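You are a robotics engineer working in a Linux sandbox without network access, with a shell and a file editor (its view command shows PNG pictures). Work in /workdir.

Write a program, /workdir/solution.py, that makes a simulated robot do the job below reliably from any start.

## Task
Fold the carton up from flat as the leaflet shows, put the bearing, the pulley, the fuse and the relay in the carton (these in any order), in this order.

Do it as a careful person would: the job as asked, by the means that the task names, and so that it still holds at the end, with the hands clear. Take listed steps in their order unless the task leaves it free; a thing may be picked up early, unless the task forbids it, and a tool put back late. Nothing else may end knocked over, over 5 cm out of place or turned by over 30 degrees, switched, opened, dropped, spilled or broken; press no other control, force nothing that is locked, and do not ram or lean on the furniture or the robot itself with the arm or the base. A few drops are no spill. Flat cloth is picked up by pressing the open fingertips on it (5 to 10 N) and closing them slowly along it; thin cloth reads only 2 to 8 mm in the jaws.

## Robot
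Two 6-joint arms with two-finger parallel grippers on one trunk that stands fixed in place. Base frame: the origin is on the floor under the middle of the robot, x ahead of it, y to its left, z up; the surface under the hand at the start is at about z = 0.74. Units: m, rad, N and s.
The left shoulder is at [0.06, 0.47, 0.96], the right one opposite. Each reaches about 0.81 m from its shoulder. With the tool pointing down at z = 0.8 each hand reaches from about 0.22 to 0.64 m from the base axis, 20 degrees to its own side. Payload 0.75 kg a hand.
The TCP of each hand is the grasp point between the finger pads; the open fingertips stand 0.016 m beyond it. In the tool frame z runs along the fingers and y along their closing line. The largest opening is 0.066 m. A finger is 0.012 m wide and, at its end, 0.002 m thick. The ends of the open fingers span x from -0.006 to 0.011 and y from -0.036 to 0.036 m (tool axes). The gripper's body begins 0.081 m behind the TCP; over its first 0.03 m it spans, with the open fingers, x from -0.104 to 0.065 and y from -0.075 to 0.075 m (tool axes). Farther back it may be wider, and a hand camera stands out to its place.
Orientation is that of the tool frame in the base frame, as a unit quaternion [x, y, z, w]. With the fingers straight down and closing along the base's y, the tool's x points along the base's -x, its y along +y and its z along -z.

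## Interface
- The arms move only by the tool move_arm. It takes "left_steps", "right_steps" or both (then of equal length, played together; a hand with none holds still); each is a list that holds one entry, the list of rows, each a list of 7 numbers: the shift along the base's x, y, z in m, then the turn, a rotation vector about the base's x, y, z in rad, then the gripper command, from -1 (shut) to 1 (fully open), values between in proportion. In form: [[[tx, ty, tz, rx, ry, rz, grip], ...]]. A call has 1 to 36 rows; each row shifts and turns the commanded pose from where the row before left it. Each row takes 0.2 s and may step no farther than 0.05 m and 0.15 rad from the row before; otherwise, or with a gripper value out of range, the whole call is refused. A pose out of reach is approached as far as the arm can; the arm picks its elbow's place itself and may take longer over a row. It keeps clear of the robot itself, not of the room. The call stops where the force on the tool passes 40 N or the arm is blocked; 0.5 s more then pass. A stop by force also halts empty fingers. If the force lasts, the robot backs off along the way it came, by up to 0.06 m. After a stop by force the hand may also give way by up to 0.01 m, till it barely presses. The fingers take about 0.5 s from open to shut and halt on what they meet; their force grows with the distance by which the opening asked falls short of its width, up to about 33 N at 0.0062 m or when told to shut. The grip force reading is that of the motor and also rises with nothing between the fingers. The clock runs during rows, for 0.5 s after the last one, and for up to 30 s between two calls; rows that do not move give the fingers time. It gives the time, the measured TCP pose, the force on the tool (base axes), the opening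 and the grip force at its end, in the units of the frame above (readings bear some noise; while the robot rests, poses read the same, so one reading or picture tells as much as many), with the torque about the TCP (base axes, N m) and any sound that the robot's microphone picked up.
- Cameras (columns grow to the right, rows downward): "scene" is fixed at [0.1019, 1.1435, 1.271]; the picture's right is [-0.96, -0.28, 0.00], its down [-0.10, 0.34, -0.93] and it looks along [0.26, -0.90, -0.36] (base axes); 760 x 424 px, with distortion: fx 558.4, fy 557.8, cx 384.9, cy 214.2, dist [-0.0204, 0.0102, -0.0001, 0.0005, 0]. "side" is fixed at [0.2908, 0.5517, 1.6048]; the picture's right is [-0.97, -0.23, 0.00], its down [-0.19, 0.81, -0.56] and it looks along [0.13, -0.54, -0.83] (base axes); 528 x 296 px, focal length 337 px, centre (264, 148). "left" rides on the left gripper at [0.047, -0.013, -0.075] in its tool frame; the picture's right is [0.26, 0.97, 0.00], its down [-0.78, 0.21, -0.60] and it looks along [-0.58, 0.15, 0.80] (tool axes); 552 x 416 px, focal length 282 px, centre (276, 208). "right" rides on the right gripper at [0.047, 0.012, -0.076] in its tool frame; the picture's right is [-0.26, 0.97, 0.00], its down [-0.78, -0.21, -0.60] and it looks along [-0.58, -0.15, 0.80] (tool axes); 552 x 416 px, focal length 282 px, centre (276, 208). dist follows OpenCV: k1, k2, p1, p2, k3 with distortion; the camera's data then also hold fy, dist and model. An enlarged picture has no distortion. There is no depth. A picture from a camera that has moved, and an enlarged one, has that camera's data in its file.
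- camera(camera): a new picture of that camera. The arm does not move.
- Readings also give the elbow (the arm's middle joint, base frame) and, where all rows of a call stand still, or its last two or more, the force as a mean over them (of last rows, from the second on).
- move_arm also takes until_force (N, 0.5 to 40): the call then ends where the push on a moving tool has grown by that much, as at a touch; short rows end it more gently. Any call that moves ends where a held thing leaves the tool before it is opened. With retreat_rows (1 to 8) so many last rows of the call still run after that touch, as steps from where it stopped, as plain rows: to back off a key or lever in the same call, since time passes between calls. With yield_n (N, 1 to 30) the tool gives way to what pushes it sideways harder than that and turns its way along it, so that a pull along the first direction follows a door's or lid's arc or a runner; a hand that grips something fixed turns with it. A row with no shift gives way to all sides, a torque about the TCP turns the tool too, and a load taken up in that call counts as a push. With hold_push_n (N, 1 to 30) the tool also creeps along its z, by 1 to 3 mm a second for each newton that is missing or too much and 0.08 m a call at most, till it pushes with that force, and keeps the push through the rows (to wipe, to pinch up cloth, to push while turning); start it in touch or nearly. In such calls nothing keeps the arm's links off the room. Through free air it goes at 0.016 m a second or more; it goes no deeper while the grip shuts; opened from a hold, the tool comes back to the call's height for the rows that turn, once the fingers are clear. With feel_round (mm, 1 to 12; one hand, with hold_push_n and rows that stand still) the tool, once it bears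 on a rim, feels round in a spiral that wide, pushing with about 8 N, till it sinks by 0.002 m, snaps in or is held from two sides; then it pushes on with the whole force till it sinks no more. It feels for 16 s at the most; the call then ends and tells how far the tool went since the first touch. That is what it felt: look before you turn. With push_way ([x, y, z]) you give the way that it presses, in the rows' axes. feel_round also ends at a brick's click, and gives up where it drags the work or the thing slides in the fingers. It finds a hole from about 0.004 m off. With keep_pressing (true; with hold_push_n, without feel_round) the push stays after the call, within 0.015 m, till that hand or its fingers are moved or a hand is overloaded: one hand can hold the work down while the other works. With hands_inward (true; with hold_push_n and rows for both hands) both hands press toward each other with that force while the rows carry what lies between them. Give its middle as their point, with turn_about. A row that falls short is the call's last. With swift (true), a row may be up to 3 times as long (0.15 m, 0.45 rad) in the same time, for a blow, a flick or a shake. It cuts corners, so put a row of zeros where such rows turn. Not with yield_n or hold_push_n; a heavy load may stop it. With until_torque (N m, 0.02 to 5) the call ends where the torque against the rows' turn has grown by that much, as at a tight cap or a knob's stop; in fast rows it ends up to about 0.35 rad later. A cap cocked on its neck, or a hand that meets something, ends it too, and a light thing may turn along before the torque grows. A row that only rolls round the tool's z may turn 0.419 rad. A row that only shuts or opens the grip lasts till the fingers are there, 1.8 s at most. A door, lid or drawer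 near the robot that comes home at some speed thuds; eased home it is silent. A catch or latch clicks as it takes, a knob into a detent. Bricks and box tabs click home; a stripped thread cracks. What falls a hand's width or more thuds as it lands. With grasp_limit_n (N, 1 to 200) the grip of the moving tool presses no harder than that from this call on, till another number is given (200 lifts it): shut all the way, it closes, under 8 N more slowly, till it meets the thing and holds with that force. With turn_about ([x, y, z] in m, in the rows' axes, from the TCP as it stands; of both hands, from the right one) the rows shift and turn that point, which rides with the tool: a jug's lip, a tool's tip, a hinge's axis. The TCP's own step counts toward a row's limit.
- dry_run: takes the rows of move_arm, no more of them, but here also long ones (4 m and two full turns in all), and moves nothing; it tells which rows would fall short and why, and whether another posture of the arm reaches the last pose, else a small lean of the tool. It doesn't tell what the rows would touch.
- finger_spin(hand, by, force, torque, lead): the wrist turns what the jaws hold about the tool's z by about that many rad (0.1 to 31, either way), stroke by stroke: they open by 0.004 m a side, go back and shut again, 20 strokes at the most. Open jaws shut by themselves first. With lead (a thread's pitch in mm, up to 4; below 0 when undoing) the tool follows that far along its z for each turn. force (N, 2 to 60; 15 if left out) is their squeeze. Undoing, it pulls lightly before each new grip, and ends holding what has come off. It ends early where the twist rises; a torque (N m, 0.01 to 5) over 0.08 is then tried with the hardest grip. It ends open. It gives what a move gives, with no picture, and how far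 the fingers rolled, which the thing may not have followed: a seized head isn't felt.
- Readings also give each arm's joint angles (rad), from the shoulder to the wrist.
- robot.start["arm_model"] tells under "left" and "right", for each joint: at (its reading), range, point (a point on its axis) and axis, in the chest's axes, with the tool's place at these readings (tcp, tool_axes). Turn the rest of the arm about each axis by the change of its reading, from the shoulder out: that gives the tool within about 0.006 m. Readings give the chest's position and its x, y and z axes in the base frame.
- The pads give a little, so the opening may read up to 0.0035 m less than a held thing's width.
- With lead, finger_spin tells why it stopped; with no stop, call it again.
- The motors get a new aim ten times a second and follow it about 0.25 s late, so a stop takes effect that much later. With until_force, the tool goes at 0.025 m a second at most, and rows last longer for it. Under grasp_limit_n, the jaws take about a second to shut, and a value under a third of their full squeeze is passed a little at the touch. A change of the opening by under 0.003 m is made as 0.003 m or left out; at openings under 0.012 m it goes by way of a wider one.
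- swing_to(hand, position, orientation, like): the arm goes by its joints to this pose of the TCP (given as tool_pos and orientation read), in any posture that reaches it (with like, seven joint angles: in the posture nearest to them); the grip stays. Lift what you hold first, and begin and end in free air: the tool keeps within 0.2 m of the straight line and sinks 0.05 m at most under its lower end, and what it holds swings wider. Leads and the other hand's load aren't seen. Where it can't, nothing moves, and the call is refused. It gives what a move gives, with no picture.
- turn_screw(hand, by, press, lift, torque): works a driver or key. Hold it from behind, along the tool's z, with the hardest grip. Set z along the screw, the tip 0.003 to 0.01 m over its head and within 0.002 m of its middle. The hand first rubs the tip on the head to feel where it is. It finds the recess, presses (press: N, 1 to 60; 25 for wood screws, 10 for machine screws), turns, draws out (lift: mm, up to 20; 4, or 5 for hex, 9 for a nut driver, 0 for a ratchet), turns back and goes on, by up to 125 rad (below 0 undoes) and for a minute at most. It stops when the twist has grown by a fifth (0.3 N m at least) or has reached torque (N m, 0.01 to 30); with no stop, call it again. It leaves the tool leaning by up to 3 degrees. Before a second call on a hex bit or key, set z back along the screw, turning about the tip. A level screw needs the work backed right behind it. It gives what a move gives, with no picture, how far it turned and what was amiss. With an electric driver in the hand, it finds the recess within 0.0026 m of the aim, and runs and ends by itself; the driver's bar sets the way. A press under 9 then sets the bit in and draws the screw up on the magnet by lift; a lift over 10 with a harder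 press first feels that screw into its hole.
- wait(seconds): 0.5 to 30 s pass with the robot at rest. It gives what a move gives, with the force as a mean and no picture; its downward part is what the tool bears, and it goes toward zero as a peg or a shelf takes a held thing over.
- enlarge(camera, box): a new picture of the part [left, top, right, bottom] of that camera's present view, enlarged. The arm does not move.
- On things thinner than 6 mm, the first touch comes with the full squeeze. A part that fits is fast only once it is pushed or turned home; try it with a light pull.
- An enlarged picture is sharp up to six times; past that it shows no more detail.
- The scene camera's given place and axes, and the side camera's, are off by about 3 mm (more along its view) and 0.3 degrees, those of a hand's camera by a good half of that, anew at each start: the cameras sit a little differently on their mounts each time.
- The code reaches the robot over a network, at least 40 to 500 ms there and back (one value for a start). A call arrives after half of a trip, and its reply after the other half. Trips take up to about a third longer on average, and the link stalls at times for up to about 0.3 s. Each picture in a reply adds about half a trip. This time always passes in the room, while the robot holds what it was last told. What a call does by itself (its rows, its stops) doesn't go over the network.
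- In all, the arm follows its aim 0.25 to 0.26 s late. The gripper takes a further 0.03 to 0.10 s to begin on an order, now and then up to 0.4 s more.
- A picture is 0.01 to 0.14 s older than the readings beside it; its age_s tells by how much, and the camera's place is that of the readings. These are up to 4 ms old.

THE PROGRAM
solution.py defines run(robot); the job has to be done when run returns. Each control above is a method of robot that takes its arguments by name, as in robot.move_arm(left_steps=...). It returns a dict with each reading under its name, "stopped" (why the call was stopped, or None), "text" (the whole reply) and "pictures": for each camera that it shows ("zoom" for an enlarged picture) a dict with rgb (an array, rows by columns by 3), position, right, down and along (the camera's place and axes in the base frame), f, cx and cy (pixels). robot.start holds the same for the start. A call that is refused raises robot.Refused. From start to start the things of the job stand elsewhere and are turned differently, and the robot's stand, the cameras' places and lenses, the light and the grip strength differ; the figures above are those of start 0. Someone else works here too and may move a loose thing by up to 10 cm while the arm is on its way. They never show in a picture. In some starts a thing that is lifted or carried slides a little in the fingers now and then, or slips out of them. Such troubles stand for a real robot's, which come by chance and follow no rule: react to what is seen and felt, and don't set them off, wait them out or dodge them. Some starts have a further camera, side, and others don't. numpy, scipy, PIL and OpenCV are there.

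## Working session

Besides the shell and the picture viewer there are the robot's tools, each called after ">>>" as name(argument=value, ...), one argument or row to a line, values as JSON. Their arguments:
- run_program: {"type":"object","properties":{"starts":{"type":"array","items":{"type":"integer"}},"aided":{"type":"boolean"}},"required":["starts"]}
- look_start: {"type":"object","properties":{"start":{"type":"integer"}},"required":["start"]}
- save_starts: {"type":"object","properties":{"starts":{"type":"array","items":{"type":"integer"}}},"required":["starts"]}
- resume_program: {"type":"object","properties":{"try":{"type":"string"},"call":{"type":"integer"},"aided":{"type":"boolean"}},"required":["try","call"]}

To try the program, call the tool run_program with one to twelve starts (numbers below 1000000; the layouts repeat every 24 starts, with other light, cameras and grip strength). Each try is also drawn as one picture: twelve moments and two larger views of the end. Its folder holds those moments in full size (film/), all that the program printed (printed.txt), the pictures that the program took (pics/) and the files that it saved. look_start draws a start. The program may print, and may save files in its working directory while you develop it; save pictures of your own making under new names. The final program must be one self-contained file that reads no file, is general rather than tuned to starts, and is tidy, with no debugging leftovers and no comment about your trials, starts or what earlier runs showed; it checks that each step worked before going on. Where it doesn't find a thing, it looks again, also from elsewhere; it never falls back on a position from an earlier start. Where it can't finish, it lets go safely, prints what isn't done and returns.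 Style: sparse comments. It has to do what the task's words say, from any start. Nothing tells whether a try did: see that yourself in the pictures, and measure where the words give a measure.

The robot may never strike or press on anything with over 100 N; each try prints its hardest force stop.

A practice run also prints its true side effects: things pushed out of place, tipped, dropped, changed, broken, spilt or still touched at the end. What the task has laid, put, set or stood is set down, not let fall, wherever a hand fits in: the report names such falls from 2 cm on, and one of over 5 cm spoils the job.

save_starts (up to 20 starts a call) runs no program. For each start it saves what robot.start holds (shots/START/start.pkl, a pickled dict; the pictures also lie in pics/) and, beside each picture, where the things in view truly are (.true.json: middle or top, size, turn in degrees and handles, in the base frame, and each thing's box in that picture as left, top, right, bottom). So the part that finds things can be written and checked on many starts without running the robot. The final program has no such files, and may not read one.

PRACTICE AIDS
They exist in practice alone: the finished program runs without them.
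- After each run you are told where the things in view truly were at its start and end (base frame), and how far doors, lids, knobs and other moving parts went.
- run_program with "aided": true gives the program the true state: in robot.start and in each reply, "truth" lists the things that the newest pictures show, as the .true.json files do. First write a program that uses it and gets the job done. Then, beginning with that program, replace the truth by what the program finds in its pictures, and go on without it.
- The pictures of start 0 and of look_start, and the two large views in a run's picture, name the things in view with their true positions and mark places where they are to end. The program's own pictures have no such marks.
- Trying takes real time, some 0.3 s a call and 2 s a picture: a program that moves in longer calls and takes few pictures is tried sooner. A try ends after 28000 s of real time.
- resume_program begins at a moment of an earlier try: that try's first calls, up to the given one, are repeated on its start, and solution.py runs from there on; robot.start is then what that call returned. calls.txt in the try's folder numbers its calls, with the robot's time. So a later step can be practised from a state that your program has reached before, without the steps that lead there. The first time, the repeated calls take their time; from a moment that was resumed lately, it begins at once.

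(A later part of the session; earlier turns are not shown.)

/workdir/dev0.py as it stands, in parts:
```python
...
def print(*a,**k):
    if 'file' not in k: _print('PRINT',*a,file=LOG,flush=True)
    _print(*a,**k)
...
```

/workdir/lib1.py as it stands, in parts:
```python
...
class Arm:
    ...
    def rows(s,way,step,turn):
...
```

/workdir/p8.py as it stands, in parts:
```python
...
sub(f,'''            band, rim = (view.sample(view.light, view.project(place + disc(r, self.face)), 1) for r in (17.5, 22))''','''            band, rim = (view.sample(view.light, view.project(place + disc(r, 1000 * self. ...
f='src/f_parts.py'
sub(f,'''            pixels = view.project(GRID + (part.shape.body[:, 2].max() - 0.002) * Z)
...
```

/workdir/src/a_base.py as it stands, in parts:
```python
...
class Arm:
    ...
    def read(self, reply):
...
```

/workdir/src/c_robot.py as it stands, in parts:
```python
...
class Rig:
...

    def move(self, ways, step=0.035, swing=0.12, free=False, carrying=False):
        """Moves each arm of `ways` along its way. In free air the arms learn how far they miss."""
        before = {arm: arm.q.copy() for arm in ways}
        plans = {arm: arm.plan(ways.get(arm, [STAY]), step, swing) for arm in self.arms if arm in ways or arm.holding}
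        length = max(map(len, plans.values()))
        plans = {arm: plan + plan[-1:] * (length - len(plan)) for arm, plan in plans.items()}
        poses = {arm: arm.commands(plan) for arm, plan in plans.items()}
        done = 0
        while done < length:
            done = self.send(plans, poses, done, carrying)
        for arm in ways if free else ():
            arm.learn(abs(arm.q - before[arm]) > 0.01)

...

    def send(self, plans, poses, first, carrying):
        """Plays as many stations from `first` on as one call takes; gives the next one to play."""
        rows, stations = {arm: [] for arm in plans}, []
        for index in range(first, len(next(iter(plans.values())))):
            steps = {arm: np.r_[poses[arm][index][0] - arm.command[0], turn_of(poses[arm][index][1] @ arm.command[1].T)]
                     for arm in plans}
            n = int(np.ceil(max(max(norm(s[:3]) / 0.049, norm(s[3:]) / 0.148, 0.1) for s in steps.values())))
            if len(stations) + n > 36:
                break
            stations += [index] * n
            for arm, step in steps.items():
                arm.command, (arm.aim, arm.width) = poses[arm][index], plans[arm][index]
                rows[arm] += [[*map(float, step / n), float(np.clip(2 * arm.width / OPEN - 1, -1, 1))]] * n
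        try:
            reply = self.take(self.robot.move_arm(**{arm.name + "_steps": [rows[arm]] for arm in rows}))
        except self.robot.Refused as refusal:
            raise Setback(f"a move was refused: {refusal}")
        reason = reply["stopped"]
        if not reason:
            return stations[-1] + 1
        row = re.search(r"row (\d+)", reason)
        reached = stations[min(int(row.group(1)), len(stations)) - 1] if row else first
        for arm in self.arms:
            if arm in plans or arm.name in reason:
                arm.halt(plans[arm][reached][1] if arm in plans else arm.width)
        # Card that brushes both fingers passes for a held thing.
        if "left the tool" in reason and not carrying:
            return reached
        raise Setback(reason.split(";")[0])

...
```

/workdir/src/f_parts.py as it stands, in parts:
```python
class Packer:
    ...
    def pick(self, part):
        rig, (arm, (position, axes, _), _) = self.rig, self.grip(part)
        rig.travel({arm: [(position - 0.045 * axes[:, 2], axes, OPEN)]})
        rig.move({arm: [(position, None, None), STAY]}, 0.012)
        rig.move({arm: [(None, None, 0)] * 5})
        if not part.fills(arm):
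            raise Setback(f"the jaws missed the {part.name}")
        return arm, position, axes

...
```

>>> resume_program(
  try="095_start226",
  call=332,
  aided=true,
)

```text
start 226: the program ran to its end; ended at 587 s after 1 calls; force stops 0; side effects: none; picture: runs/096_start226/film.png
truly, at the start (base frame, m): carton middle [0.411, -0.012, 0.741], turned -109.0 degrees; bearing middle [0.311, 0.418, 0.75], turned -43.0 degrees; carton inside top [0.414, -0.013, 0.743], turned -109.0 degrees; pulley middle [0.347, 0.306, 0.755], turned -117.0 degrees; fuse middle [0.392, -0.296, 0.754], turned -19.0 degrees; relay middle [0.589, -0.386, 0.756], turned 122.0 degrees; carton right wall top middle [0.353, -0.182, 0.741], turned to 0.0 degrees (shut 90.0, open 0.0); carton right inner wall middle [0.342, -0.213, 0.741], turned to 0.0 degrees (shut 90.0, open 0.0); carton right outer wall middle [0.363, -0.152, 0.741], turned to 0.0 degrees (shut 90.0, open 0.0); carton right back ear middle [0.461, -0.187, 0.741], turned to 0.0 degrees (shut 90.0, open 0.0); carton right front ear middle [0.264, -0.12, 0.741], turned to 0.0 degrees (shut 90.0, open 0.0); carton left front ear middle [0.36, 0.163, 0.741], turned to 0.0 degrees (shut 90.0, open 0.0); carton front wall middle [0.311, 0.022, 0.741], turned to 0.0 degrees (shut 90.0, open 0.0); carton left outer wall middle [0.458, 0.127, 0.741], turned to 0.0 degrees (shut 90.0, open 0.0); carton left wall top middle [0.469, 0.158, 0.741], turned to 0.0 degrees (shut 90.0, open 0.0); carton back wall middle [0.511, -0.046, 0.741], turned to 0.0 degrees (shut 90.0, open 0.0)
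truly, at the end (base frame, m): carton middle [0.393, -0.002, 0.741], turned -87.0 degrees; bearing middle [0.31, 0.412, 0.75], turned -51.0 degrees; carton inside top [0.397, -0.001, 0.743], turned -87.0 degrees; pulley middle [0.425, 0.425, 0.755], turned -116.0 degrees; fuse middle [0.387, -0.422, 0.754], turned -18.0 degrees; relay middle [0.589, -0.386, 0.756], turned 122.0 degrees; carton right wall top middle [0.399, -0.117, 0.799], turned to 92.6 degrees (shut 90.0, open 0.0); carton right outer wall middle [0.399, -0.12, 0.771], turned to 89.5 degrees (shut 90.0, open 0.0); carton right inner wall middle [0.399, -0.113, 0.771], turned to 86.7 degrees (shut 90.0, open 0.0); carton right front ear middle [0.357, -0.119, 0.77], turned to 89.6 degrees (shut 90.0, open 0.0); carton right back ear middle [0.441, -0.114, 0.77], turned to 89.6 degrees (shut 90.0, open 0.0); carton front wall middle [0.316, -0.006, 0.771], turned to 89.2 degrees (shut 90.0, open 0.0); carton back wall middle [0.47, 0.002, 0.771], turned to 89.2 degrees (shut 90.0, open 0.0); carton left wall top middle [0.387, 0.114, 0.799], turned to 91.9 degrees (shut 90.0, open 0.0); carton left front ear middle [0.345, 0.111, 0.77], turned to 89.6 degrees (shut 90.0, open 0.0); carton left outer wall middle [0.387, 0.117, 0.771], turned to 89.5 degrees (shut 90.0, open 0.0)
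truly, parts that move: carton right wall top turns from 90 (shut) to 0 (open) degrees: 0 at the start, 0 to 99.8 on the way, 92.6 at the end; carton right inner wall turns from 90 (shut) to 0 (open) degrees: 0 at the start, 0 to 110 on the way, 86.7 at the end; carton right outer wall turns from 90 (shut) to 0 (open) degrees: 0 at the start, -2.5 to 90.5 on the way, 89.5 at the end; carton right back ear turns from 90 (shut) to 0 (open) degrees: 0 at the start, -71.6 to 162.5 on the way, 89.6 at the end; carton right front ear turns from 90 (shut) to 0 (open) degrees: 0 at the start, -75.2 to 162 on the way, 89.6 at the end; carton left front ear turns from 90 (shut) to 0 (open) degrees: 0 at the start, -75.2 to 163.5 on the way, 89.6 at the end; carton front wall turns from 90 (shut) to 0 (open) degrees: 0 at the start, 0 to 160.4 on the way, 89.2 at the end; carton left outer wall turns from 90 (shut) to 0 (open) degrees: 0 at the start, -0.1 to 90.5 on the way, 89.5 at the end
586.4 stopped in row 6 (left hand): the held thing left the tool; the commanded pose is now the measured one [0.313, 0.4188, 0.85] [-3.4, 0.3, -0.3] 0.0
{'name': 'bearing', 'centre': [0.31, 0.412, 0.75], 'size': [0.047, 0.047, 0.021], 'yaw': -51.0, 'tilt': 0, 'foot_top_z': [0.74, 0.761]}
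{'name': 'pulley', 'centre': [0.425, 0.425, 0.755], 'size': [0.05, 0.05, 0.031], 'yaw': -116.0, 'tilt': 0, 'foot_top_z': [0.74, 0.771]}
```

>>> resume_program(
  try="095_start226",
  call=338,
  aided=true,
)

```text
start 226: the program ran to its end; ended at 599 s after 1 calls; force stops 0; side effects: none; picture: runs/097_start226/film.png
truly, at the start (base frame, m): carton middle [0.411, -0.012, 0.741], turned -109.0 degrees; bearing middle [0.311, 0.418, 0.75], turned -43.0 degrees; carton inside top [0.414, -0.013, 0.743], turned -109.0 degrees; pulley middle [0.347, 0.306, 0.755], turned -117.0 degrees; fuse middle [0.392, -0.296, 0.754], turned -19.0 degrees; relay middle [0.589, -0.386, 0.756], turned 122.0 degrees; carton right wall top middle [0.353, -0.182, 0.741], turned to 0.0 degrees (shut 90.0, open 0.0); carton right inner wall middle [0.342, -0.213, 0.741], turned to 0.0 degrees (shut 90.0, open 0.0); carton right outer wall middle [0.363, -0.152, 0.741], turned to 0.0 degrees (shut 90.0, open 0.0); carton right back ear middle [0.461, -0.187, 0.741], turned to 0.0 degrees (shut 90.0, open 0.0); carton right front ear middle [0.264, -0.12, 0.741], turned to 0.0 degrees (shut 90.0, open 0.0); carton left front ear middle [0.36, 0.163, 0.741], turned to 0.0 degrees (shut 90.0, open 0.0); carton front wall middle [0.311, 0.022, 0.741], turned to 0.0 degrees (shut 90.0, open 0.0); carton left outer wall middle [0.458, 0.127, 0.741], turned to 0.0 degrees (shut 90.0, open 0.0); carton left wall top middle [0.469, 0.158, 0.741], turned to 0.0 degrees (shut 90.0, open 0.0); carton back wall middle [0.511, -0.046, 0.741], turned to 0.0 degrees (shut 90.0, open 0.0)
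truly, at the end (base frame, m): carton middle [0.393, -0.002, 0.741], turned -87.0 degrees; bearing middle [0.324, 0.361, 0.75], turned -50.0 degrees; carton inside top [0.397, -0.001, 0.743], turned -87.0 degrees; pulley middle [0.425, 0.425, 0.755], turned -116.0 degrees; fuse middle [0.387, -0.422, 0.754], turned -18.0 degrees; relay middle [0.589, -0.386, 0.756], turned 122.0 degrees; carton right wall top middle [0.399, -0.117, 0.799], turned to 92.6 degrees (shut 90.0, open 0.0); carton right outer wall middle [0.399, -0.12, 0.771], turned to 89.5 degrees (shut 90.0, open 0.0); carton right inner wall middle [0.399, -0.113, 0.771], turned to 86.7 degrees (shut 90.0, open 0.0); carton front wall middle [0.316, -0.006, 0.771], turned to 89.2 degrees (shut 90.0, open 0.0); carton back wall middle [0.47, 0.002, 0.771], turned to 89.2 degrees (shut 90.0, open 0.0); carton left front ear middle [0.345, 0.111, 0.77], turned to 89.6 degrees (shut 90.0, open 0.0); carton left outer wall middle [0.387, 0.117, 0.771], turned to 89.5 degrees (shut 90.0, open 0.0); carton left wall top middle [0.387, 0.114, 0.799], turned to 91.9 degrees (shut 90.0, open 0.0); carton left inner wall middle [0.387, 0.11, 0.771], turned to 87.4 degrees (shut 90.0, open 0.0); carton left back ear middle [0.429, 0.116, 0.77], turned to 89.6 degrees (shut 90.0, open 0.0)
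truly, parts that move: carton right wall top turns from 90 (shut) to 0 (open) degrees: 0 at the start, 0 to 92.6 on the way, 92.6 at the end; carton right inner wall turns from 90 (shut) to 0 (open) degrees: 0 at the start, 0 to 86.7 on the way, 86.7 at the end; carton right outer wall turns from 90 (shut) to 0 (open) degrees: 0 at the start, 0 to 89.5 on the way, 89.5 at the end; carton right back ear turns from 90 (shut) to 0 (open) degrees: 0 at the start, 0 to 0 on the way, 0 at the end; carton right front ear turns from 90 (shut) to 0 (open) degrees: 0 at the start, 0 to 0 on the way, 0 at the end; carton left front ear turns from 90 (shut) to 0 (open) degrees: 0 at the start, 0 to 89.6 on the way, 89.6 at the end; carton front wall turns from 90 (shut) to 0 (open) degrees: 0 at the start, 0 to 89.2 on the way, 89.2 at the end; carton left outer wall turns from 90 (shut) to 0 (open) degrees: 0 at the start, 0 to 89.5 on the way, 89.5 at the end
599.0 None [0.314, 0.411, 0.8068] [-0.6, -0.1, 4.1] 0.0659
{'name': 'bearing', 'centre': [0.324, 0.361, 0.75], 'size': [0.047, 0.047, 0.021], 'yaw': -50.0, 'tilt': 0, 'foot_top_z': [0.74, 0.761]}
{'name': 'pulley', 'centre': [0.425, 0.425, 0.755], 'size': [0.05, 0.05, 0.031], 'yaw': -116.0, 'tilt': 0, 'foot_top_z': [0.74, 0.771]}
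```

>>> resume_program(
  try="095_start226",
  call=340,
  aided=true,
)

```text
start 226: the program ran to its end; ended at 602 s after 1 calls; force stops 1, the hardest at 59 N; side effects: none; picture: runs/098_start226/film.png
truly, at the start (base frame, m): carton middle [0.411, -0.012, 0.741], turned -109.0 degrees; bearing middle [0.311, 0.418, 0.75], turned -43.0 degrees; carton inside top [0.414, -0.013, 0.743], turned -109.0 degrees; pulley middle [0.347, 0.306, 0.755], turned -117.0 degrees; fuse middle [0.392, -0.296, 0.754], turned -19.0 degrees; relay middle [0.589, -0.386, 0.756], turned 122.0 degrees; carton right wall top middle [0.353, -0.182, 0.741], turned to 0.0 degrees (shut 90.0, open 0.0); carton right inner wall middle [0.342, -0.213, 0.741], turned to 0.0 degrees (shut 90.0, open 0.0); carton right outer wall middle [0.363, -0.152, 0.741], turned to 0.0 degrees (shut 90.0, open 0.0); carton right back ear middle [0.461, -0.187, 0.741], turned to 0.0 degrees (shut 90.0, open 0.0); carton right front ear middle [0.264, -0.12, 0.741], turned to 0.0 degrees (shut 90.0, open 0.0); carton left front ear middle [0.36, 0.163, 0.741], turned to 0.0 degrees (shut 90.0, open 0.0); carton front wall middle [0.311, 0.022, 0.741], turned to 0.0 degrees (shut 90.0, open 0.0); carton left outer wall middle [0.458, 0.127, 0.741], turned to 0.0 degrees (shut 90.0, open 0.0); carton left wall top middle [0.469, 0.158, 0.741], turned to 0.0 degrees (shut 90.0, open 0.0); carton back wall middle [0.511, -0.046, 0.741], turned to 0.0 degrees (shut 90.0, open 0.0)
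truly, at the end (base frame, m): carton middle [0.393, -0.002, 0.741], turned -87.0 degrees; bearing middle [0.324, 0.361, 0.75], turned -50.0 degrees; carton inside top [0.397, -0.001, 0.743], turned -87.0 degrees; pulley middle [0.425, 0.425, 0.755], turned -116.0 degrees; fuse middle [0.387, -0.422, 0.754], turned -18.0 degrees; relay middle [0.589, -0.386, 0.756], turned 122.0 degrees; carton right wall top middle [0.399, -0.117, 0.799], turned to 92.6 degrees (shut 90.0, open 0.0); carton right outer wall middle [0.399, -0.12, 0.771], turned to 89.5 degrees (shut 90.0, open 0.0); carton right inner wall middle [0.399, -0.113, 0.771], turned to 86.7 degrees (shut 90.0, open 0.0); carton front wall middle [0.316, -0.006, 0.771], turned to 89.2 degrees (shut 90.0, open 0.0); carton back wall middle [0.47, 0.002, 0.771], turned to 89.2 degrees (shut 90.0, open 0.0); carton left front ear middle [0.345, 0.111, 0.77], turned to 89.6 degrees (shut 90.0, open 0.0); carton left outer wall middle [0.387, 0.117, 0.771], turned to 89.5 degrees (shut 90.0, open 0.0); carton left wall top middle [0.387, 0.114, 0.799], turned to 91.9 degrees (shut 90.0, open 0.0); carton left inner wall middle [0.387, 0.11, 0.771], turned to 87.4 degrees (shut 90.0, open 0.0); carton left back ear middle [0.429, 0.116, 0.77], turned to 89.6 degrees (shut 90.0, open 0.0)
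truly, parts that move: carton right wall top turns from 90 (shut) to 0 (open) degrees: 0 at the start, 0 to 92.6 on the way, 92.6 at the end; carton right inner wall turns from 90 (shut) to 0 (open) degrees: 0 at the start, 0 to 86.7 on the way, 86.7 at the end; carton right outer wall turns from 90 (shut) to 0 (open) degrees: 0 at the start, 0 to 89.5 on the way, 89.5 at the end; carton right back ear turns from 90 (shut) to 0 (open) degrees: 0 at the start, 0 to 0 on the way, 0 at the end; carton right front ear turns from 90 (shut) to 0 (open) degrees: 0 at the start, 0 to 0 on the way, 0 at the end; carton left front ear turns from 90 (shut) to 0 (open) degrees: 0 at the start, 0 to 89.6 on the way, 89.6 at the end; carton front wall turns from 90 (shut) to 0 (open) degrees: 0 at the start, 0 to 89.2 on the way, 89.2 at the end; carton left outer wall turns from 90 (shut) to 0 (open) degrees: 0 at the start, 0 to 89.5 on the way, 89.5 at the end
602.1 None [0.3144, 0.4098, 0.8057] [-2.2, -0.3, -5.7] 0.0659
{'name': 'bearing', 'centre': [0.324, 0.361, 0.75], 'size': [0.047, 0.047, 0.021], 'yaw': -50.0, 'tilt': 0, 'foot_top_z': [0.74, 0.761]}
{'name': 'pulley', 'centre': [0.425, 0.425, 0.755], 'size': [0.05, 0.05, 0.031], 'yaw': -116.0, 'tilt': 0, 'foot_top_z': [0.74, 0.771]}
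```

```bash
cd /workdir && sed -n 200,240p src/a_base.py; cat > solution.py <<'E'
import numpy as np


def run(robot):
    hover = np.array(robot.start["left_tool_pos"])

    def back():
        for _ in range(2):
            here = np.array(robot.wait(seconds=0.5)["left_tool_pos"])
            d = hover - here
            robot.move_arm(left_steps=[[[*map(float, d / 3), 0, 0, 0, 1]] * 3])

    for depth, step, extra in (0.057, 0.005, {"until_force": 20}), (0.057, 0.005, {}), (0.057, 0.0115, {}):
        n = int(np.ceil(depth / step))
        r = robot.move_arm(left_steps=[[[0, 0, -depth / n, 0, 0, 0, 1]] * n + [[0, 0, 0, 0, 0, 0, 1]]], **extra)
        print(depth, step, extra, r["stopped"], r["left_tool_pos"], r["left_ft_force"])
        back()
E
```

```text
        sag = self.sag(q)
        stiction = (self.STICTION + self.LOADED_STICTION * abs(sag)) * self.heading
        return self.forward(q + stiction + self.effort(q) + self.bias + self.load - sag)[:2]

    def commands(self, stations):
        last, poses = self.aim.copy(), []
        for q, _ in stations:
            moved = abs(q - last) > 0.0015
            self.heading[moved], last[moved] = np.sign(q - last)[moved], q[moved]
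            poses.append(self.command_for(q))
        return poses
```

>>> resume_program(
  try="095_start226",
  call=338,
)

```text
start 226: the program ran to its end; ended at 621 s after 15 calls; force stops 2, the hardest at 61 N; side effects: none; picture: runs/099_start226/film.png
truly, at the start (base frame, m): carton middle [0.411, -0.012, 0.741], turned -109.0 degrees; bearing middle [0.311, 0.418, 0.75], turned -43.0 degrees; carton inside top [0.414, -0.013, 0.743], turned -109.0 degrees; pulley middle [0.347, 0.306, 0.755], turned -117.0 degrees; fuse middle [0.392, -0.296, 0.754], turned -19.0 degrees; relay middle [0.589, -0.386, 0.756], turned 122.0 degrees; carton right wall top middle [0.353, -0.182, 0.741], turned to 0.0 degrees (shut 90.0, open 0.0); carton right inner wall middle [0.342, -0.213, 0.741], turned to 0.0 degrees (shut 90.0, open 0.0); carton right outer wall middle [0.363, -0.152, 0.741], turned to 0.0 degrees (shut 90.0, open 0.0); carton right back ear middle [0.461, -0.187, 0.741], turned to 0.0 degrees (shut 90.0, open 0.0); carton right front ear middle [0.264, -0.12, 0.741], turned to 0.0 degrees (shut 90.0, open 0.0); carton left front ear middle [0.36, 0.163, 0.741], turned to 0.0 degrees (shut 90.0, open 0.0); carton front wall middle [0.311, 0.022, 0.741], turned to 0.0 degrees (shut 90.0, open 0.0); carton left outer wall middle [0.458, 0.127, 0.741], turned to 0.0 degrees (shut 90.0, open 0.0); carton left wall top middle [0.469, 0.158, 0.741], turned to 0.0 degrees (shut 90.0, open 0.0); carton back wall middle [0.511, -0.046, 0.741], turned to 0.0 degrees (shut 90.0, open 0.0)
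truly, at the end (base frame, m): carton middle [0.393, -0.002, 0.741], turned -87.0 degrees; bearing middle [0.324, 0.361, 0.75], turned -51.0 degrees; carton inside top [0.397, -0.001, 0.743], turned -87.0 degrees; pulley middle [0.425, 0.425, 0.755], turned -116.0 degrees; fuse middle [0.387, -0.422, 0.754], turned -18.0 degrees; relay middle [0.589, -0.386, 0.756], turned 122.0 degrees; carton right wall top middle [0.399, -0.117, 0.799], turned to 92.6 degrees (shut 90.0, open 0.0); carton right outer wall middle [0.399, -0.12, 0.771], turned to 89.5 degrees (shut 90.0, open 0.0); carton right inner wall middle [0.399, -0.113, 0.771], turned to 86.7 degrees (shut 90.0, open 0.0); carton front wall middle [0.316, -0.006, 0.771], turned to 89.2 degrees (shut 90.0, open 0.0); carton back wall middle [0.47, 0.002, 0.771], turned to 89.2 degrees (shut 90.0, open 0.0); carton left front ear middle [0.345, 0.111, 0.77], turned to 89.6 degrees (shut 90.0, open 0.0); carton left outer wall middle [0.387, 0.117, 0.771], turned to 89.5 degrees (shut 90.0, open 0.0); carton left wall top middle [0.387, 0.114, 0.799], turned to 91.9 degrees (shut 90.0, open 0.0); carton left inner wall middle [0.387, 0.11, 0.771], turned to 87.4 degrees (shut 90.0, open 0.0); carton left back ear middle [0.429, 0.116, 0.77], turned to 89.6 degrees (shut 90.0, open 0.0)
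truly, parts that move: carton right wall top turns from 90 (shut) to 0 (open) degrees: 0 at the start, 0 to 92.6 on the way, 92.6 at the end; carton right inner wall turns from 90 (shut) to 0 (open) degrees: 0 at the start, 0 to 86.7 on the way, 86.7 at the end; carton right outer wall turns from 90 (shut) to 0 (open) degrees: 0 at the start, 0 to 89.5 on the way, 89.5 at the end; carton right back ear turns from 90 (shut) to 0 (open) degrees: 0 at the start, 0 to 0 on the way, 0 at the end; carton right front ear turns from 90 (shut) to 0 (open) degrees: 0 at the start, 0 to 0 on the way, 0 at the end; carton left front ear turns from 90 (shut) to 0 (open) degrees: 0 at the start, 0 to 89.6 on the way, 89.6 at the end; carton front wall turns from 90 (shut) to 0 (open) degrees: 0 at the start, 0 to 89.2 on the way, 89.2 at the end; carton left outer wall turns from 90 (shut) to 0 (open) degrees: 0 at the start, 0 to 89.5 on the way, 89.5 at the end
0.057 0.005 {'until_force': 20} stopped in row 9 (left hand): the force on the tool changed by as much as was asked; the commanded pose now lies on the row's line, as far along as the tool got [0.3147, 0.41, 0.7767] [-0.7, 0.8, 3.8]
0.057 0.005 {} stopped in row 11 (left hand): the force on the tool passed its limit at 61 N (the readings are from after the stop); the commanded pose is now the measured one [0.3222, 0.4083, 0.7767] [-1.3, 0.3, 1.8]
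0.057 0.0115 {} stopped in row 6 (left hand): the force on the tool passed its limit at 47 N (the readings are from after the stop); the commanded pose is now the measured one [0.3174, 0.4097, 0.7765] [-1.7, 1.9, 3.3]
```

```bash
cd /workdir && cat > solution.py <<'E'
def run(robot):
    r = robot.move_arm(left_steps=[[[0, 0, -0.0115, 0, 0, 0, 1]] * 5 + [[0, 0, 0, 0, 0, 0, 1]]])
    print(r["stopped"], r["left_tool_pos"], r["left_ft_force"])
E
```

```text
(no output)
```

>>> resume_program(
  try="095_start226",
  call=338,
)

```text
start 226: the program ran to its end; ended at 601 s after 1 calls; force stops 1, the hardest at 48 N; side effects: ot bearing is still touched; picture: runs/100_start226/film.png
truly, at the start (base frame, m): carton middle [0.411, -0.012, 0.741], turned -109.0 degrees; bearing middle [0.311, 0.418, 0.75], turned -43.0 degrees; carton inside top [0.414, -0.013, 0.743], turned -109.0 degrees; pulley middle [0.347, 0.306, 0.755], turned -117.0 degrees; fuse middle [0.392, -0.296, 0.754], turned -19.0 degrees; relay middle [0.589, -0.386, 0.756], turned 122.0 degrees; carton right wall top middle [0.353, -0.182, 0.741], turned to 0.0 degrees (shut 90.0, open 0.0); carton right inner wall middle [0.342, -0.213, 0.741], turned to 0.0 degrees (shut 90.0, open 0.0); carton right outer wall middle [0.363, -0.152, 0.741], turned to 0.0 degrees (shut 90.0, open 0.0); carton right back ear middle [0.461, -0.187, 0.741], turned to 0.0 degrees (shut 90.0, open 0.0); carton right front ear middle [0.264, -0.12, 0.741], turned to 0.0 degrees (shut 90.0, open 0.0); carton left front ear middle [0.36, 0.163, 0.741], turned to 0.0 degrees (shut 90.0, open 0.0); carton front wall middle [0.311, 0.022, 0.741], turned to 0.0 degrees (shut 90.0, open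 0.0); carton left outer wall middle [0.458, 0.127, 0.741], turned to 0.0 degrees (shut 90.0, open 0.0); carton left wall top middle [0.469, 0.158, 0.741], turned to 0.0 degrees (shut 90.0, open 0.0); carton back wall middle [0.511, -0.046, 0.741], turned to 0.0 degrees (shut 90.0, open 0.0)
truly, at the end (base frame, m): carton middle [0.393, -0.002, 0.741], turned -87.0 degrees; bearing middle [0.324, 0.361, 0.75], turned -50.0 degrees; carton inside top [0.397, -0.001, 0.743], turned -87.0 degrees; pulley middle [0.425, 0.425, 0.755], turned -116.0 degrees; fuse middle [0.387, -0.422, 0.754], turned -18.0 degrees; relay middle [0.589, -0.386, 0.756], turned 122.0 degrees; carton right wall top middle [0.399, -0.117, 0.799], turned to 92.6 degrees (shut 90.0, open 0.0); carton right outer wall middle [0.399, -0.12, 0.771], turned to 89.5 degrees (shut 90.0, open 0.0); carton right inner wall middle [0.399, -0.113, 0.771], turned to 86.7 degrees (shut 90.0, open 0.0); carton front wall middle [0.316, -0.006, 0.771], turned to 89.2 degrees (shut 90.0, open 0.0); carton back wall middle [0.47, 0.002, 0.771], turned to 89.2 degrees (shut 90.0, open 0.0); carton left front ear middle [0.345, 0.111, 0.77], turned to 89.6 degrees (shut 90.0, open 0.0); carton left outer wall middle [0.387, 0.117, 0.771], turned to 89.5 degrees (shut 90.0, open 0.0); carton left wall top middle [0.387, 0.114, 0.799], turned to 91.9 degrees (shut 90.0, open 0.0); carton left inner wall middle [0.387, 0.11, 0.771], turned to 87.4 degrees (shut 90.0, open 0.0); carton left back ear middle [0.429, 0.116, 0.77], turned to 89.6 degrees (shut 90.0, open 0.0)
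truly, parts that move: carton right wall top turns from 90 (shut) to 0 (open) degrees: 0 at the start, 0 to 92.6 on the way, 92.6 at the end; carton right inner wall turns from 90 (shut) to 0 (open) degrees: 0 at the start, 0 to 86.7 on the way, 86.7 at the end; carton right outer wall turns from 90 (shut) to 0 (open) degrees: 0 at the start, 0 to 89.5 on the way, 89.5 at the end; carton right back ear turns from 90 (shut) to 0 (open) degrees: 0 at the start, 0 to 0 on the way, 0 at the end; carton right front ear turns from 90 (shut) to 0 (open) degrees: 0 at the start, 0 to 0 on the way, 0 at the end; carton left front ear turns from 90 (shut) to 0 (open) degrees: 0 at the start, 0 to 89.6 on the way, 89.6 at the end; carton front wall turns from 90 (shut) to 0 (open) degrees: 0 at the start, 0 to 89.2 on the way, 89.2 at the end; carton left outer wall turns from 90 (shut) to 0 (open) degrees: 0 at the start, 0 to 89.5 on the way, 89.5 at the end
stopped in row 5 (left hand): the force on the tool passed its limit at 48 N (the readings are from after the stop); the commanded pose is now the measured one [0.3141, 0.4101, 0.7766] [-1.0, 0.9, 3.9]
```

```bash
cd /workdir && python3 - <<'E'
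import re
p='src/c_robot.py'; s=open(p).read()
for a,b in [("free=False, carrying=False):\n        \"\"\"Moves each","free=False, carrying=False, **stops):\n        \"\"\"Moves each"),
("self.send(plans, poses, done, carrying)","self.send(plans, poses, done, carrying, stops)"),
("def send(self, plans, poses, first, carrying):","def send(self, plans, poses, first, carrying, stops):"),
("[rows[arm]] for arm in rows}))","[rows[arm]] for arm in rows}, **stops))")]:
    assert s.count(a)==1,a; s=s.replace(a,b)
open(p,'w').write(s)
p='src/f_parts.py'; s=open(p).read()
a="        rig.move({arm: [(position, None, None), STAY]}, 0.012)\n"
assert s.count(a)==1
s=s.replace(a,"        # If the part has been moved since it was seen, a finger may land on it.\n        rig.move({arm: [(position, None, None), STAY]}, 0.012, until_force=22)\n")
open(p,'w').write(s)
E
cat src/[a-z]_*.py > solution.py; python3 -m py_compile solution.py; diff old/v94/solution.py solution.py; awk 'length>120' solution.py; mkdir -p old/v101 && cp solution.py old/v101/ && cp -r src old/v101/
```

```text
643c643
<     def move(self, ways, step=0.035, swing=0.12, free=False, carrying=False):
---
>     def move(self, ways, step=0.035, swing=0.12, free=False, carrying=False, **stops):
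652c652
<             done = self.send(plans, poses, done, carrying)
---
>             done = self.send(plans, poses, done, carrying, stops)
665c665
<     def send(self, plans, poses, first, carrying):
---
>     def send(self, plans, poses, first, carrying, stops):
679c679
<             reply = self.take(self.robot.move_arm(**{arm.name + "_steps": [rows[arm]] for arm in rows}))
---
>             reply = self.take(self.robot.move_arm(**{arm.name + "_steps": [rows[arm]] for arm in rows}, **stops))
1270c1270,1271
<         rig.move({arm: [(position, None, None), STAY]}, 0.012)
---
>         # If the part has been moved since it was seen, a finger may land on it.
>         rig.move({arm: [(position, None, None), STAY]}, 0.012, until_force=22)
```

>>> run_program(
  starts=[228,229,230,231,232,233,234,235,236,237,238,239],
)

```text
start 228: the program ran to its end; ended at 728 s after 427 calls; force stops 0; side effects: none; picture: runs/101_start228/film.png
truly, at the start (base frame, m): carton middle [0.468, 0.051, 0.741], turned 79.0 degrees; bearing middle [0.398, 0.307, 0.75], turned 19.0 degrees; carton inside top [0.464, 0.051, 0.743], turned 79.0 degrees; pulley middle [0.521, 0.33, 0.755], turned 36.0 degrees; fuse middle [0.457, -0.393, 0.754], turned 30.0 degrees; relay middle [0.584, -0.355, 0.756], turned -92.0 degrees; carton back wall middle [0.364, 0.07, 0.741], turned to 0.0 degrees (shut 90.0, open 0.0); carton right back ear middle [0.393, 0.217, 0.741], turned to 0.0 degrees (shut 90.0, open 0.0); carton right outer wall middle [0.496, 0.196, 0.741], turned to 0.0 degrees (shut 90.0, open 0.0); carton left back ear middle [0.338, -0.077, 0.741], turned to 0.0 degrees (shut 90.0, open 0.0); carton right wall top middle [0.502, 0.227, 0.741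], turned to 0.0 degrees (shut 90.0, open 0.0); carton right inner wall middle [0.508, 0.259, 0.741], turned to 0.0 degrees (shut 90.0, open 0.0); carton left outer wall middle [0.44, -0.094, 0.741], turned to 0.0 degrees (shut 90.0, open 0.0); carton front wall middle [0.572, 0.031, 0.741], turned to 0.0 degrees (shut 90.0, open 0.0); carton left wall top middle [0.434, -0.126, 0.741], turned to 0.0 degrees (shut 90.0, open 0.0); carton right front ear middle [0.598, 0.178, 0.741], turned to 0.0 degrees (shut 90.0, open 0.0)
truly, at the end (base frame, m): carton middle [0.396, -0.01, 0.741], turned 91.0 degrees; bearing middle [0.358, 0.045, 0.753], turned 28.0 degrees; carton inside top [0.392, -0.01, 0.743], turned 91.0 degrees; pulley middle [0.425, 0.047, 0.758], turned 44.0 degrees; fuse middle [0.392, -0.068, 0.757], turned 1.0 degrees; relay middle [0.383, -0.013, 0.759], turned -179.0 degrees; carton left wall top middle [0.398, -0.125, 0.799], turned to 92.3 degrees (shut 90.0, open 0.0); carton right wall top middle [0.394, 0.105, 0.799], turned to 92.6 degrees (shut 90.0, open 0.0); carton left outer wall middle [0.398, -0.128, 0.771], turned to 89.5 degrees (shut 90.0, open 0.0); carton right outer wall middle [0.394, 0.109, 0.771], turned to 89.5 degrees (shut 90.0, open 0.0); carton left inner wall middle [0.398, -0.121, 0.771], turned to 87.0 degrees (shut 90.0, open 0.0); carton right inner wall middle [0.394, 0.102, 0.771], turned to 86.7 degrees (shut 90.0, open 0.0); carton left back ear middle [0.356, -0.126, 0.77], turned to 89.6 degrees (shut 90.0, open 0.0); carton right front ear middle [0.436, 0.106, 0.77], turned to 89.6 degrees (shut 90.0, open 0.0); carton right back ear middle [0.352, 0.105, 0.77], turned to 89.6 degrees (shut 90.0, open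 0.0); carton left front ear middle [0.44, -0.124, 0.77], turned to 89.6 degrees (shut 90.0, open 0.0)
truly, parts that move: carton back wall turns from 90 (shut) to 0 (open) degrees: 0 at the start, 0 to 160 on the way, 89.3 at the end; carton right back ear turns from 90 (shut) to 0 (open) degrees: 0 at the start, -73.8 to 166.7 on the way, 89.6 at the end; carton right outer wall turns from 90 (shut) to 0 (open) degrees: 0 at the start, -0.1 to 90.5 on the way, 89.5 at the end; carton left back ear turns from 90 (shut) to 0 (open) degrees: 0 at the start, -73.8 to 163 on the way, 89.6 at the end; carton right wall top turns from 90 (shut) to 0 (open) degrees: 0 at the start, 0 to 98.8 on the way, 92.6 at the end; carton right inner wall turns from 90 (shut) to 0 (open) degrees: 0 at the start, -0.1 to 112 on the way, 86.7 at the end; carton left outer wall turns from 90 (shut) to 0 (open) degrees: 0 at the start, -3.3 to 90.5 on the way, 89.5 at the end; carton front wall turns from 90 (shut) to 0 (open) degrees: 0 at the start, -0.1 to 158.7 on the way, 89.3 at the end
The carton is folded and holds all four parts.

start 229: the program ran to its end; ended at 723 s after 415 calls; force stops 0; side effects: none; picture: runs/101_start229/film.png
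truly, at the start (base frame, m): carton middle [0.489, 0.0, 0.741], turned -98.0 degrees; bearing middle [0.47, 0.335, 0.75], turned -13.0 degrees; carton inside top [0.493, -0.001, 0.743], turned -98.0 degrees; pulley middle [0.365, 0.371, 0.755], turned -135.0 degrees; fuse middle [0.446, -0.34, 0.754], turned 72.0 degrees; relay middle [0.439, -0.469, 0.756], turned -129.0 degrees; carton right front ear middle [0.366, -0.134, 0.741], turned to 0.0 degrees (shut 90.0, open 0.0); carton left front ear middle [0.405, 0.162, 0.741], turned to 0.0 degrees (shut 90.0, open 0.0); carton right wall top middle [0.465, -0.178, 0.741], turned to 0.0 degrees (shut 90.0, open 0.0); carton right outer wall middle [0.469, -0.146, 0.741], turned to 0.0 degrees (shut 90.0, open 0.0); carton right inner wall middle [0.461, -0.21, 0.741], turned to 0.0 degrees (shut 90.0, open 0.0); carton front wall middle [0.384, 0.014, 0.741], turned to 0.0 degrees (shut 90.0, open 0.0); carton left outer wall middle [0.509, 0.146, 0.741], turned to 0.0 degrees (shut 90.0, open 0.0); carton left wall top middle [0.513, 0.178, 0.741], turned to 0.0 degrees (shut 90.0, open 0.0); carton left inner wall middle [0.517, 0.21, 0.741], turned to 0.0 degrees (shut 90.0, open 0.0); carton right back ear middle [0.572, -0.162, 0.741], turned to 0.0 degrees (shut 90.0, open 0.0)
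truly, at the end (base frame, m): carton middle [0.395, -0.001, 0.741], turned -89.0 degrees; bearing middle [0.357, 0.056, 0.753], turned -5.0 degrees; carton inside top [0.399, -0.001, 0.743], turned -89.0 degrees; pulley middle [0.419, 0.055, 0.758], turned -115.0 degrees; fuse middle [0.394, -0.06, 0.757], turned 1.0 degrees; relay middle [0.386, -0.002, 0.759], turned 179.0 degrees; carton right wall top middle [0.397, -0.116, 0.799], turned to 92.3 degrees (shut 90.0, open 0.0); carton left wall top middle [0.393, 0.114, 0.799], turned to 91.6 degrees (shut 90.0, open 0.0); carton right outer wall middle [0.397, -0.12, 0.771], turned to 89.5 degrees (shut 90.0, open 0.0); carton left outer wall middle [0.393, 0.117, 0.771], turned to 89.5 degrees (shut 90.0, open 0.0); carton right inner wall middle [0.397, -0.112, 0.771], turned to 86.9 degrees (shut 90.0, open 0.0); carton right front ear middle [0.355, -0.117, 0.77], turned to 89.6 degrees (shut 90.0, open 0.0); carton right back ear middle [0.439, -0.115, 0.77], turned to 89.6 degrees (shut 90.0, open 0.0); carton left inner wall middle [0.393, 0.11, 0.771], turned to 87.7 degrees (shut 90.0, open 0.0); carton left back ear middle [0.435, 0.115, 0.77], turned to 89.6 degrees (shut 90.0, open 0.0); carton left front ear middle [0.351, 0.113, 0.77], turned to 89.6 degrees (shut 90.0, open 0.0)
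truly, parts that move: carton right front ear turns from 90 (shut) to 0 (open) degrees: 0 at the start, -75.4 to 161.8 on the way, 89.6 at the end; carton left front ear turns from 90 (shut) to 0 (open) degrees: 0 at the start, -75.4 to 162.1 on the way, 89.6 at the end; carton right wall top turns from 90 (shut) to 0 (open) degrees: 0 at the start, 0 to 99.9 on the way, 92.3 at the end; carton right outer wall turns from 90 (shut) to 0 (open) degrees: 0 at the start, -2.6 to 90.5 on the way, 89.5 at the end; carton right inner wall turns from 90 (shut) to 0 (open) degrees: 0 at the start, 0 to 112.7 on the way, 86.9 at the end; carton front wall turns from 90 (shut) to 0 (open) degrees: 0 at the start, 0 to 160.4 on the way, 89.3 at the end; carton left outer wall turns from 90 (shut) to 0 (open) degrees: 0 at the start, -0.1 to 90.5 on the way, 89.5 at the end; carton left wall top turns from 90 (shut) to 0 (open) degrees: 0 at the start, 0 to 97.9 on the way, 91.6 at the end
The carton is folded and holds all four parts.

start 230: the program ran to its end; ended at 692 s after 414 calls; force stops 0; side effects: none; picture: runs/101_start230/film.png
truly, at the start (base frame, m): carton middle [0.358, 0.002, 0.741], turned -83.0 degrees; bearing middle [0.275, 0.403, 0.75], turned -161.0 degrees; carton inside top [0.362, 0.002, 0.743], turned -83.0 degrees; pulley middle [0.426, 0.307, 0.755], turned 19.0 degrees; fuse middle [0.378, -0.387, 0.754], turned 106.0 degrees; relay middle [0.332, -0.285, 0.756], turned -116.0 degrees; carton right wall top middle [0.379, -0.177, 0.741], turned to 0.0 degrees (shut 90.0, open 0.0); carton right inner wall middle [0.382, -0.209, 0.741], turned to 0.0 degrees (shut 90.0, open 0.0); carton right outer wall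 middle [0.375, -0.145, 0.741], turned to 0.0 degrees (shut 90.0, open 0.0); carton right front ear middle [0.272, -0.159, 0.741], turned to 0.0 degrees (shut 90.0, open 0.0); carton right back ear middle [0.479, -0.135, 0.741], turned to 0.0 degrees (shut 90.0, open 0.0); carton left outer wall middle [0.341, 0.148, 0.741], turned to 0.0 degrees (shut 90.0, open 0.0); carton left wall top middle [0.338, 0.181, 0.741], turned to 0.0 degrees (shut 90.0, open 0.0); carton left front ear middle [0.238, 0.139, 0.741], turned to 0.0 degrees (shut 90.0, open 0.0); carton left inner wall middle [0.334, 0.212, 0.741], turned to 0.0 degrees (shut 90.0, open 0.0); carton left back ear middle [0.445, 0.162, 0.741], turned to 0.0 degrees (shut 90.0, open 0.0)
truly, at the end (base frame, m): carton middle [0.386, 0.001, 0.741], turned -86.0 degrees; bearing middle [0.339, 0.056, 0.753], turned -139.0 degrees; carton inside top [0.39, 0.002, 0.743], turned -86.0 degrees; pulley middle [0.404, 0.059, 0.758], turned 31.0 degrees; fuse middle [0.395, -0.056, 0.757], turned -174.0 degrees; relay middle [0.365, -0.001, 0.759], turned -174.0 degrees; carton right wall top middle [0.395, -0.113, 0.799], turned to 92.7 degrees (shut 90.0, open 0.0); carton left wall top middle [0.378, 0.116, 0.799], turned to 91.5 degrees (shut 90.0, open 0.0); carton right outer wall middle [0.395, -0.117, 0.771], turned to 89.5 degrees (shut 90.0, open 0.0); carton left outer wall middle [0.378, 0.12, 0.771], turned to 89.5 degrees (shut 90.0, open 0.0); carton right inner wall middle [0.395, -0.11, 0.771], turned to 86.6 degrees (shut 90.0, open 0.0); carton left inner wall middle [0.378, 0.113, 0.771], turned to 87.8 degrees (shut 90.0, open 0.0); carton left back ear middle [0.42, 0.119, 0.77], turned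 to 89.6 degrees (shut 90.0, open 0.0); carton right front ear middle [0.353, -0.117, 0.77], turned to 89.6 degrees (shut 90.0, open 0.0); carton right back ear middle [0.437, -0.11, 0.77], turned to 89.6 degrees (shut 90.0, open 0.0); carton left front ear middle [0.336, 0.113, 0.77], turned to 89.6 degrees (shut 90.0, open 0.0)
truly, parts that move: carton right wall top turns from 90 (shut) to 0 (open) degrees: 0 at the start, 0 to 98.8 on the way, 92.7 at the end; carton right inner wall turns from 90 (shut) to 0 (open) degrees: 0 at the start, 0 to 111.6 on the way, 86.6 at the end; carton right outer wall turns from 90 (shut) to 0 (open) degrees: 0 at the start, -2.2 to 90.5 on the way, 89.5 at the end; carton right front ear turns from 90 (shut) to 0 (open) degrees: 0 at the start, -75.4 to 160.8 on the way, 89.6 at the end; carton right back ear turns from 90 (shut) to 0 (open) degrees: 0 at the start, -28.5 to 162.2 on the way, 89.6 at the end; carton left outer wall turns from 90 (shut) to 0 (open) degrees: 0 at the start, -0.1 to 91.5 on the way, 89.5 at the end; carton left wall top turns from 90 (shut) to 0 (open) degrees: 0 at the start, 0 to 98.1 on the way, 91.5 at the end; carton left front ear turns from 90 (shut) to 0 (open) degrees: 0 at the start, -75.4 to 162.5 on the way, 89.6 at the end
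The carton is folded and holds all four parts.

start 231: the program ran to its end; ended at 765 s after 446 calls; force stops 0; side effects: none; picture: runs/101_start231/film.png
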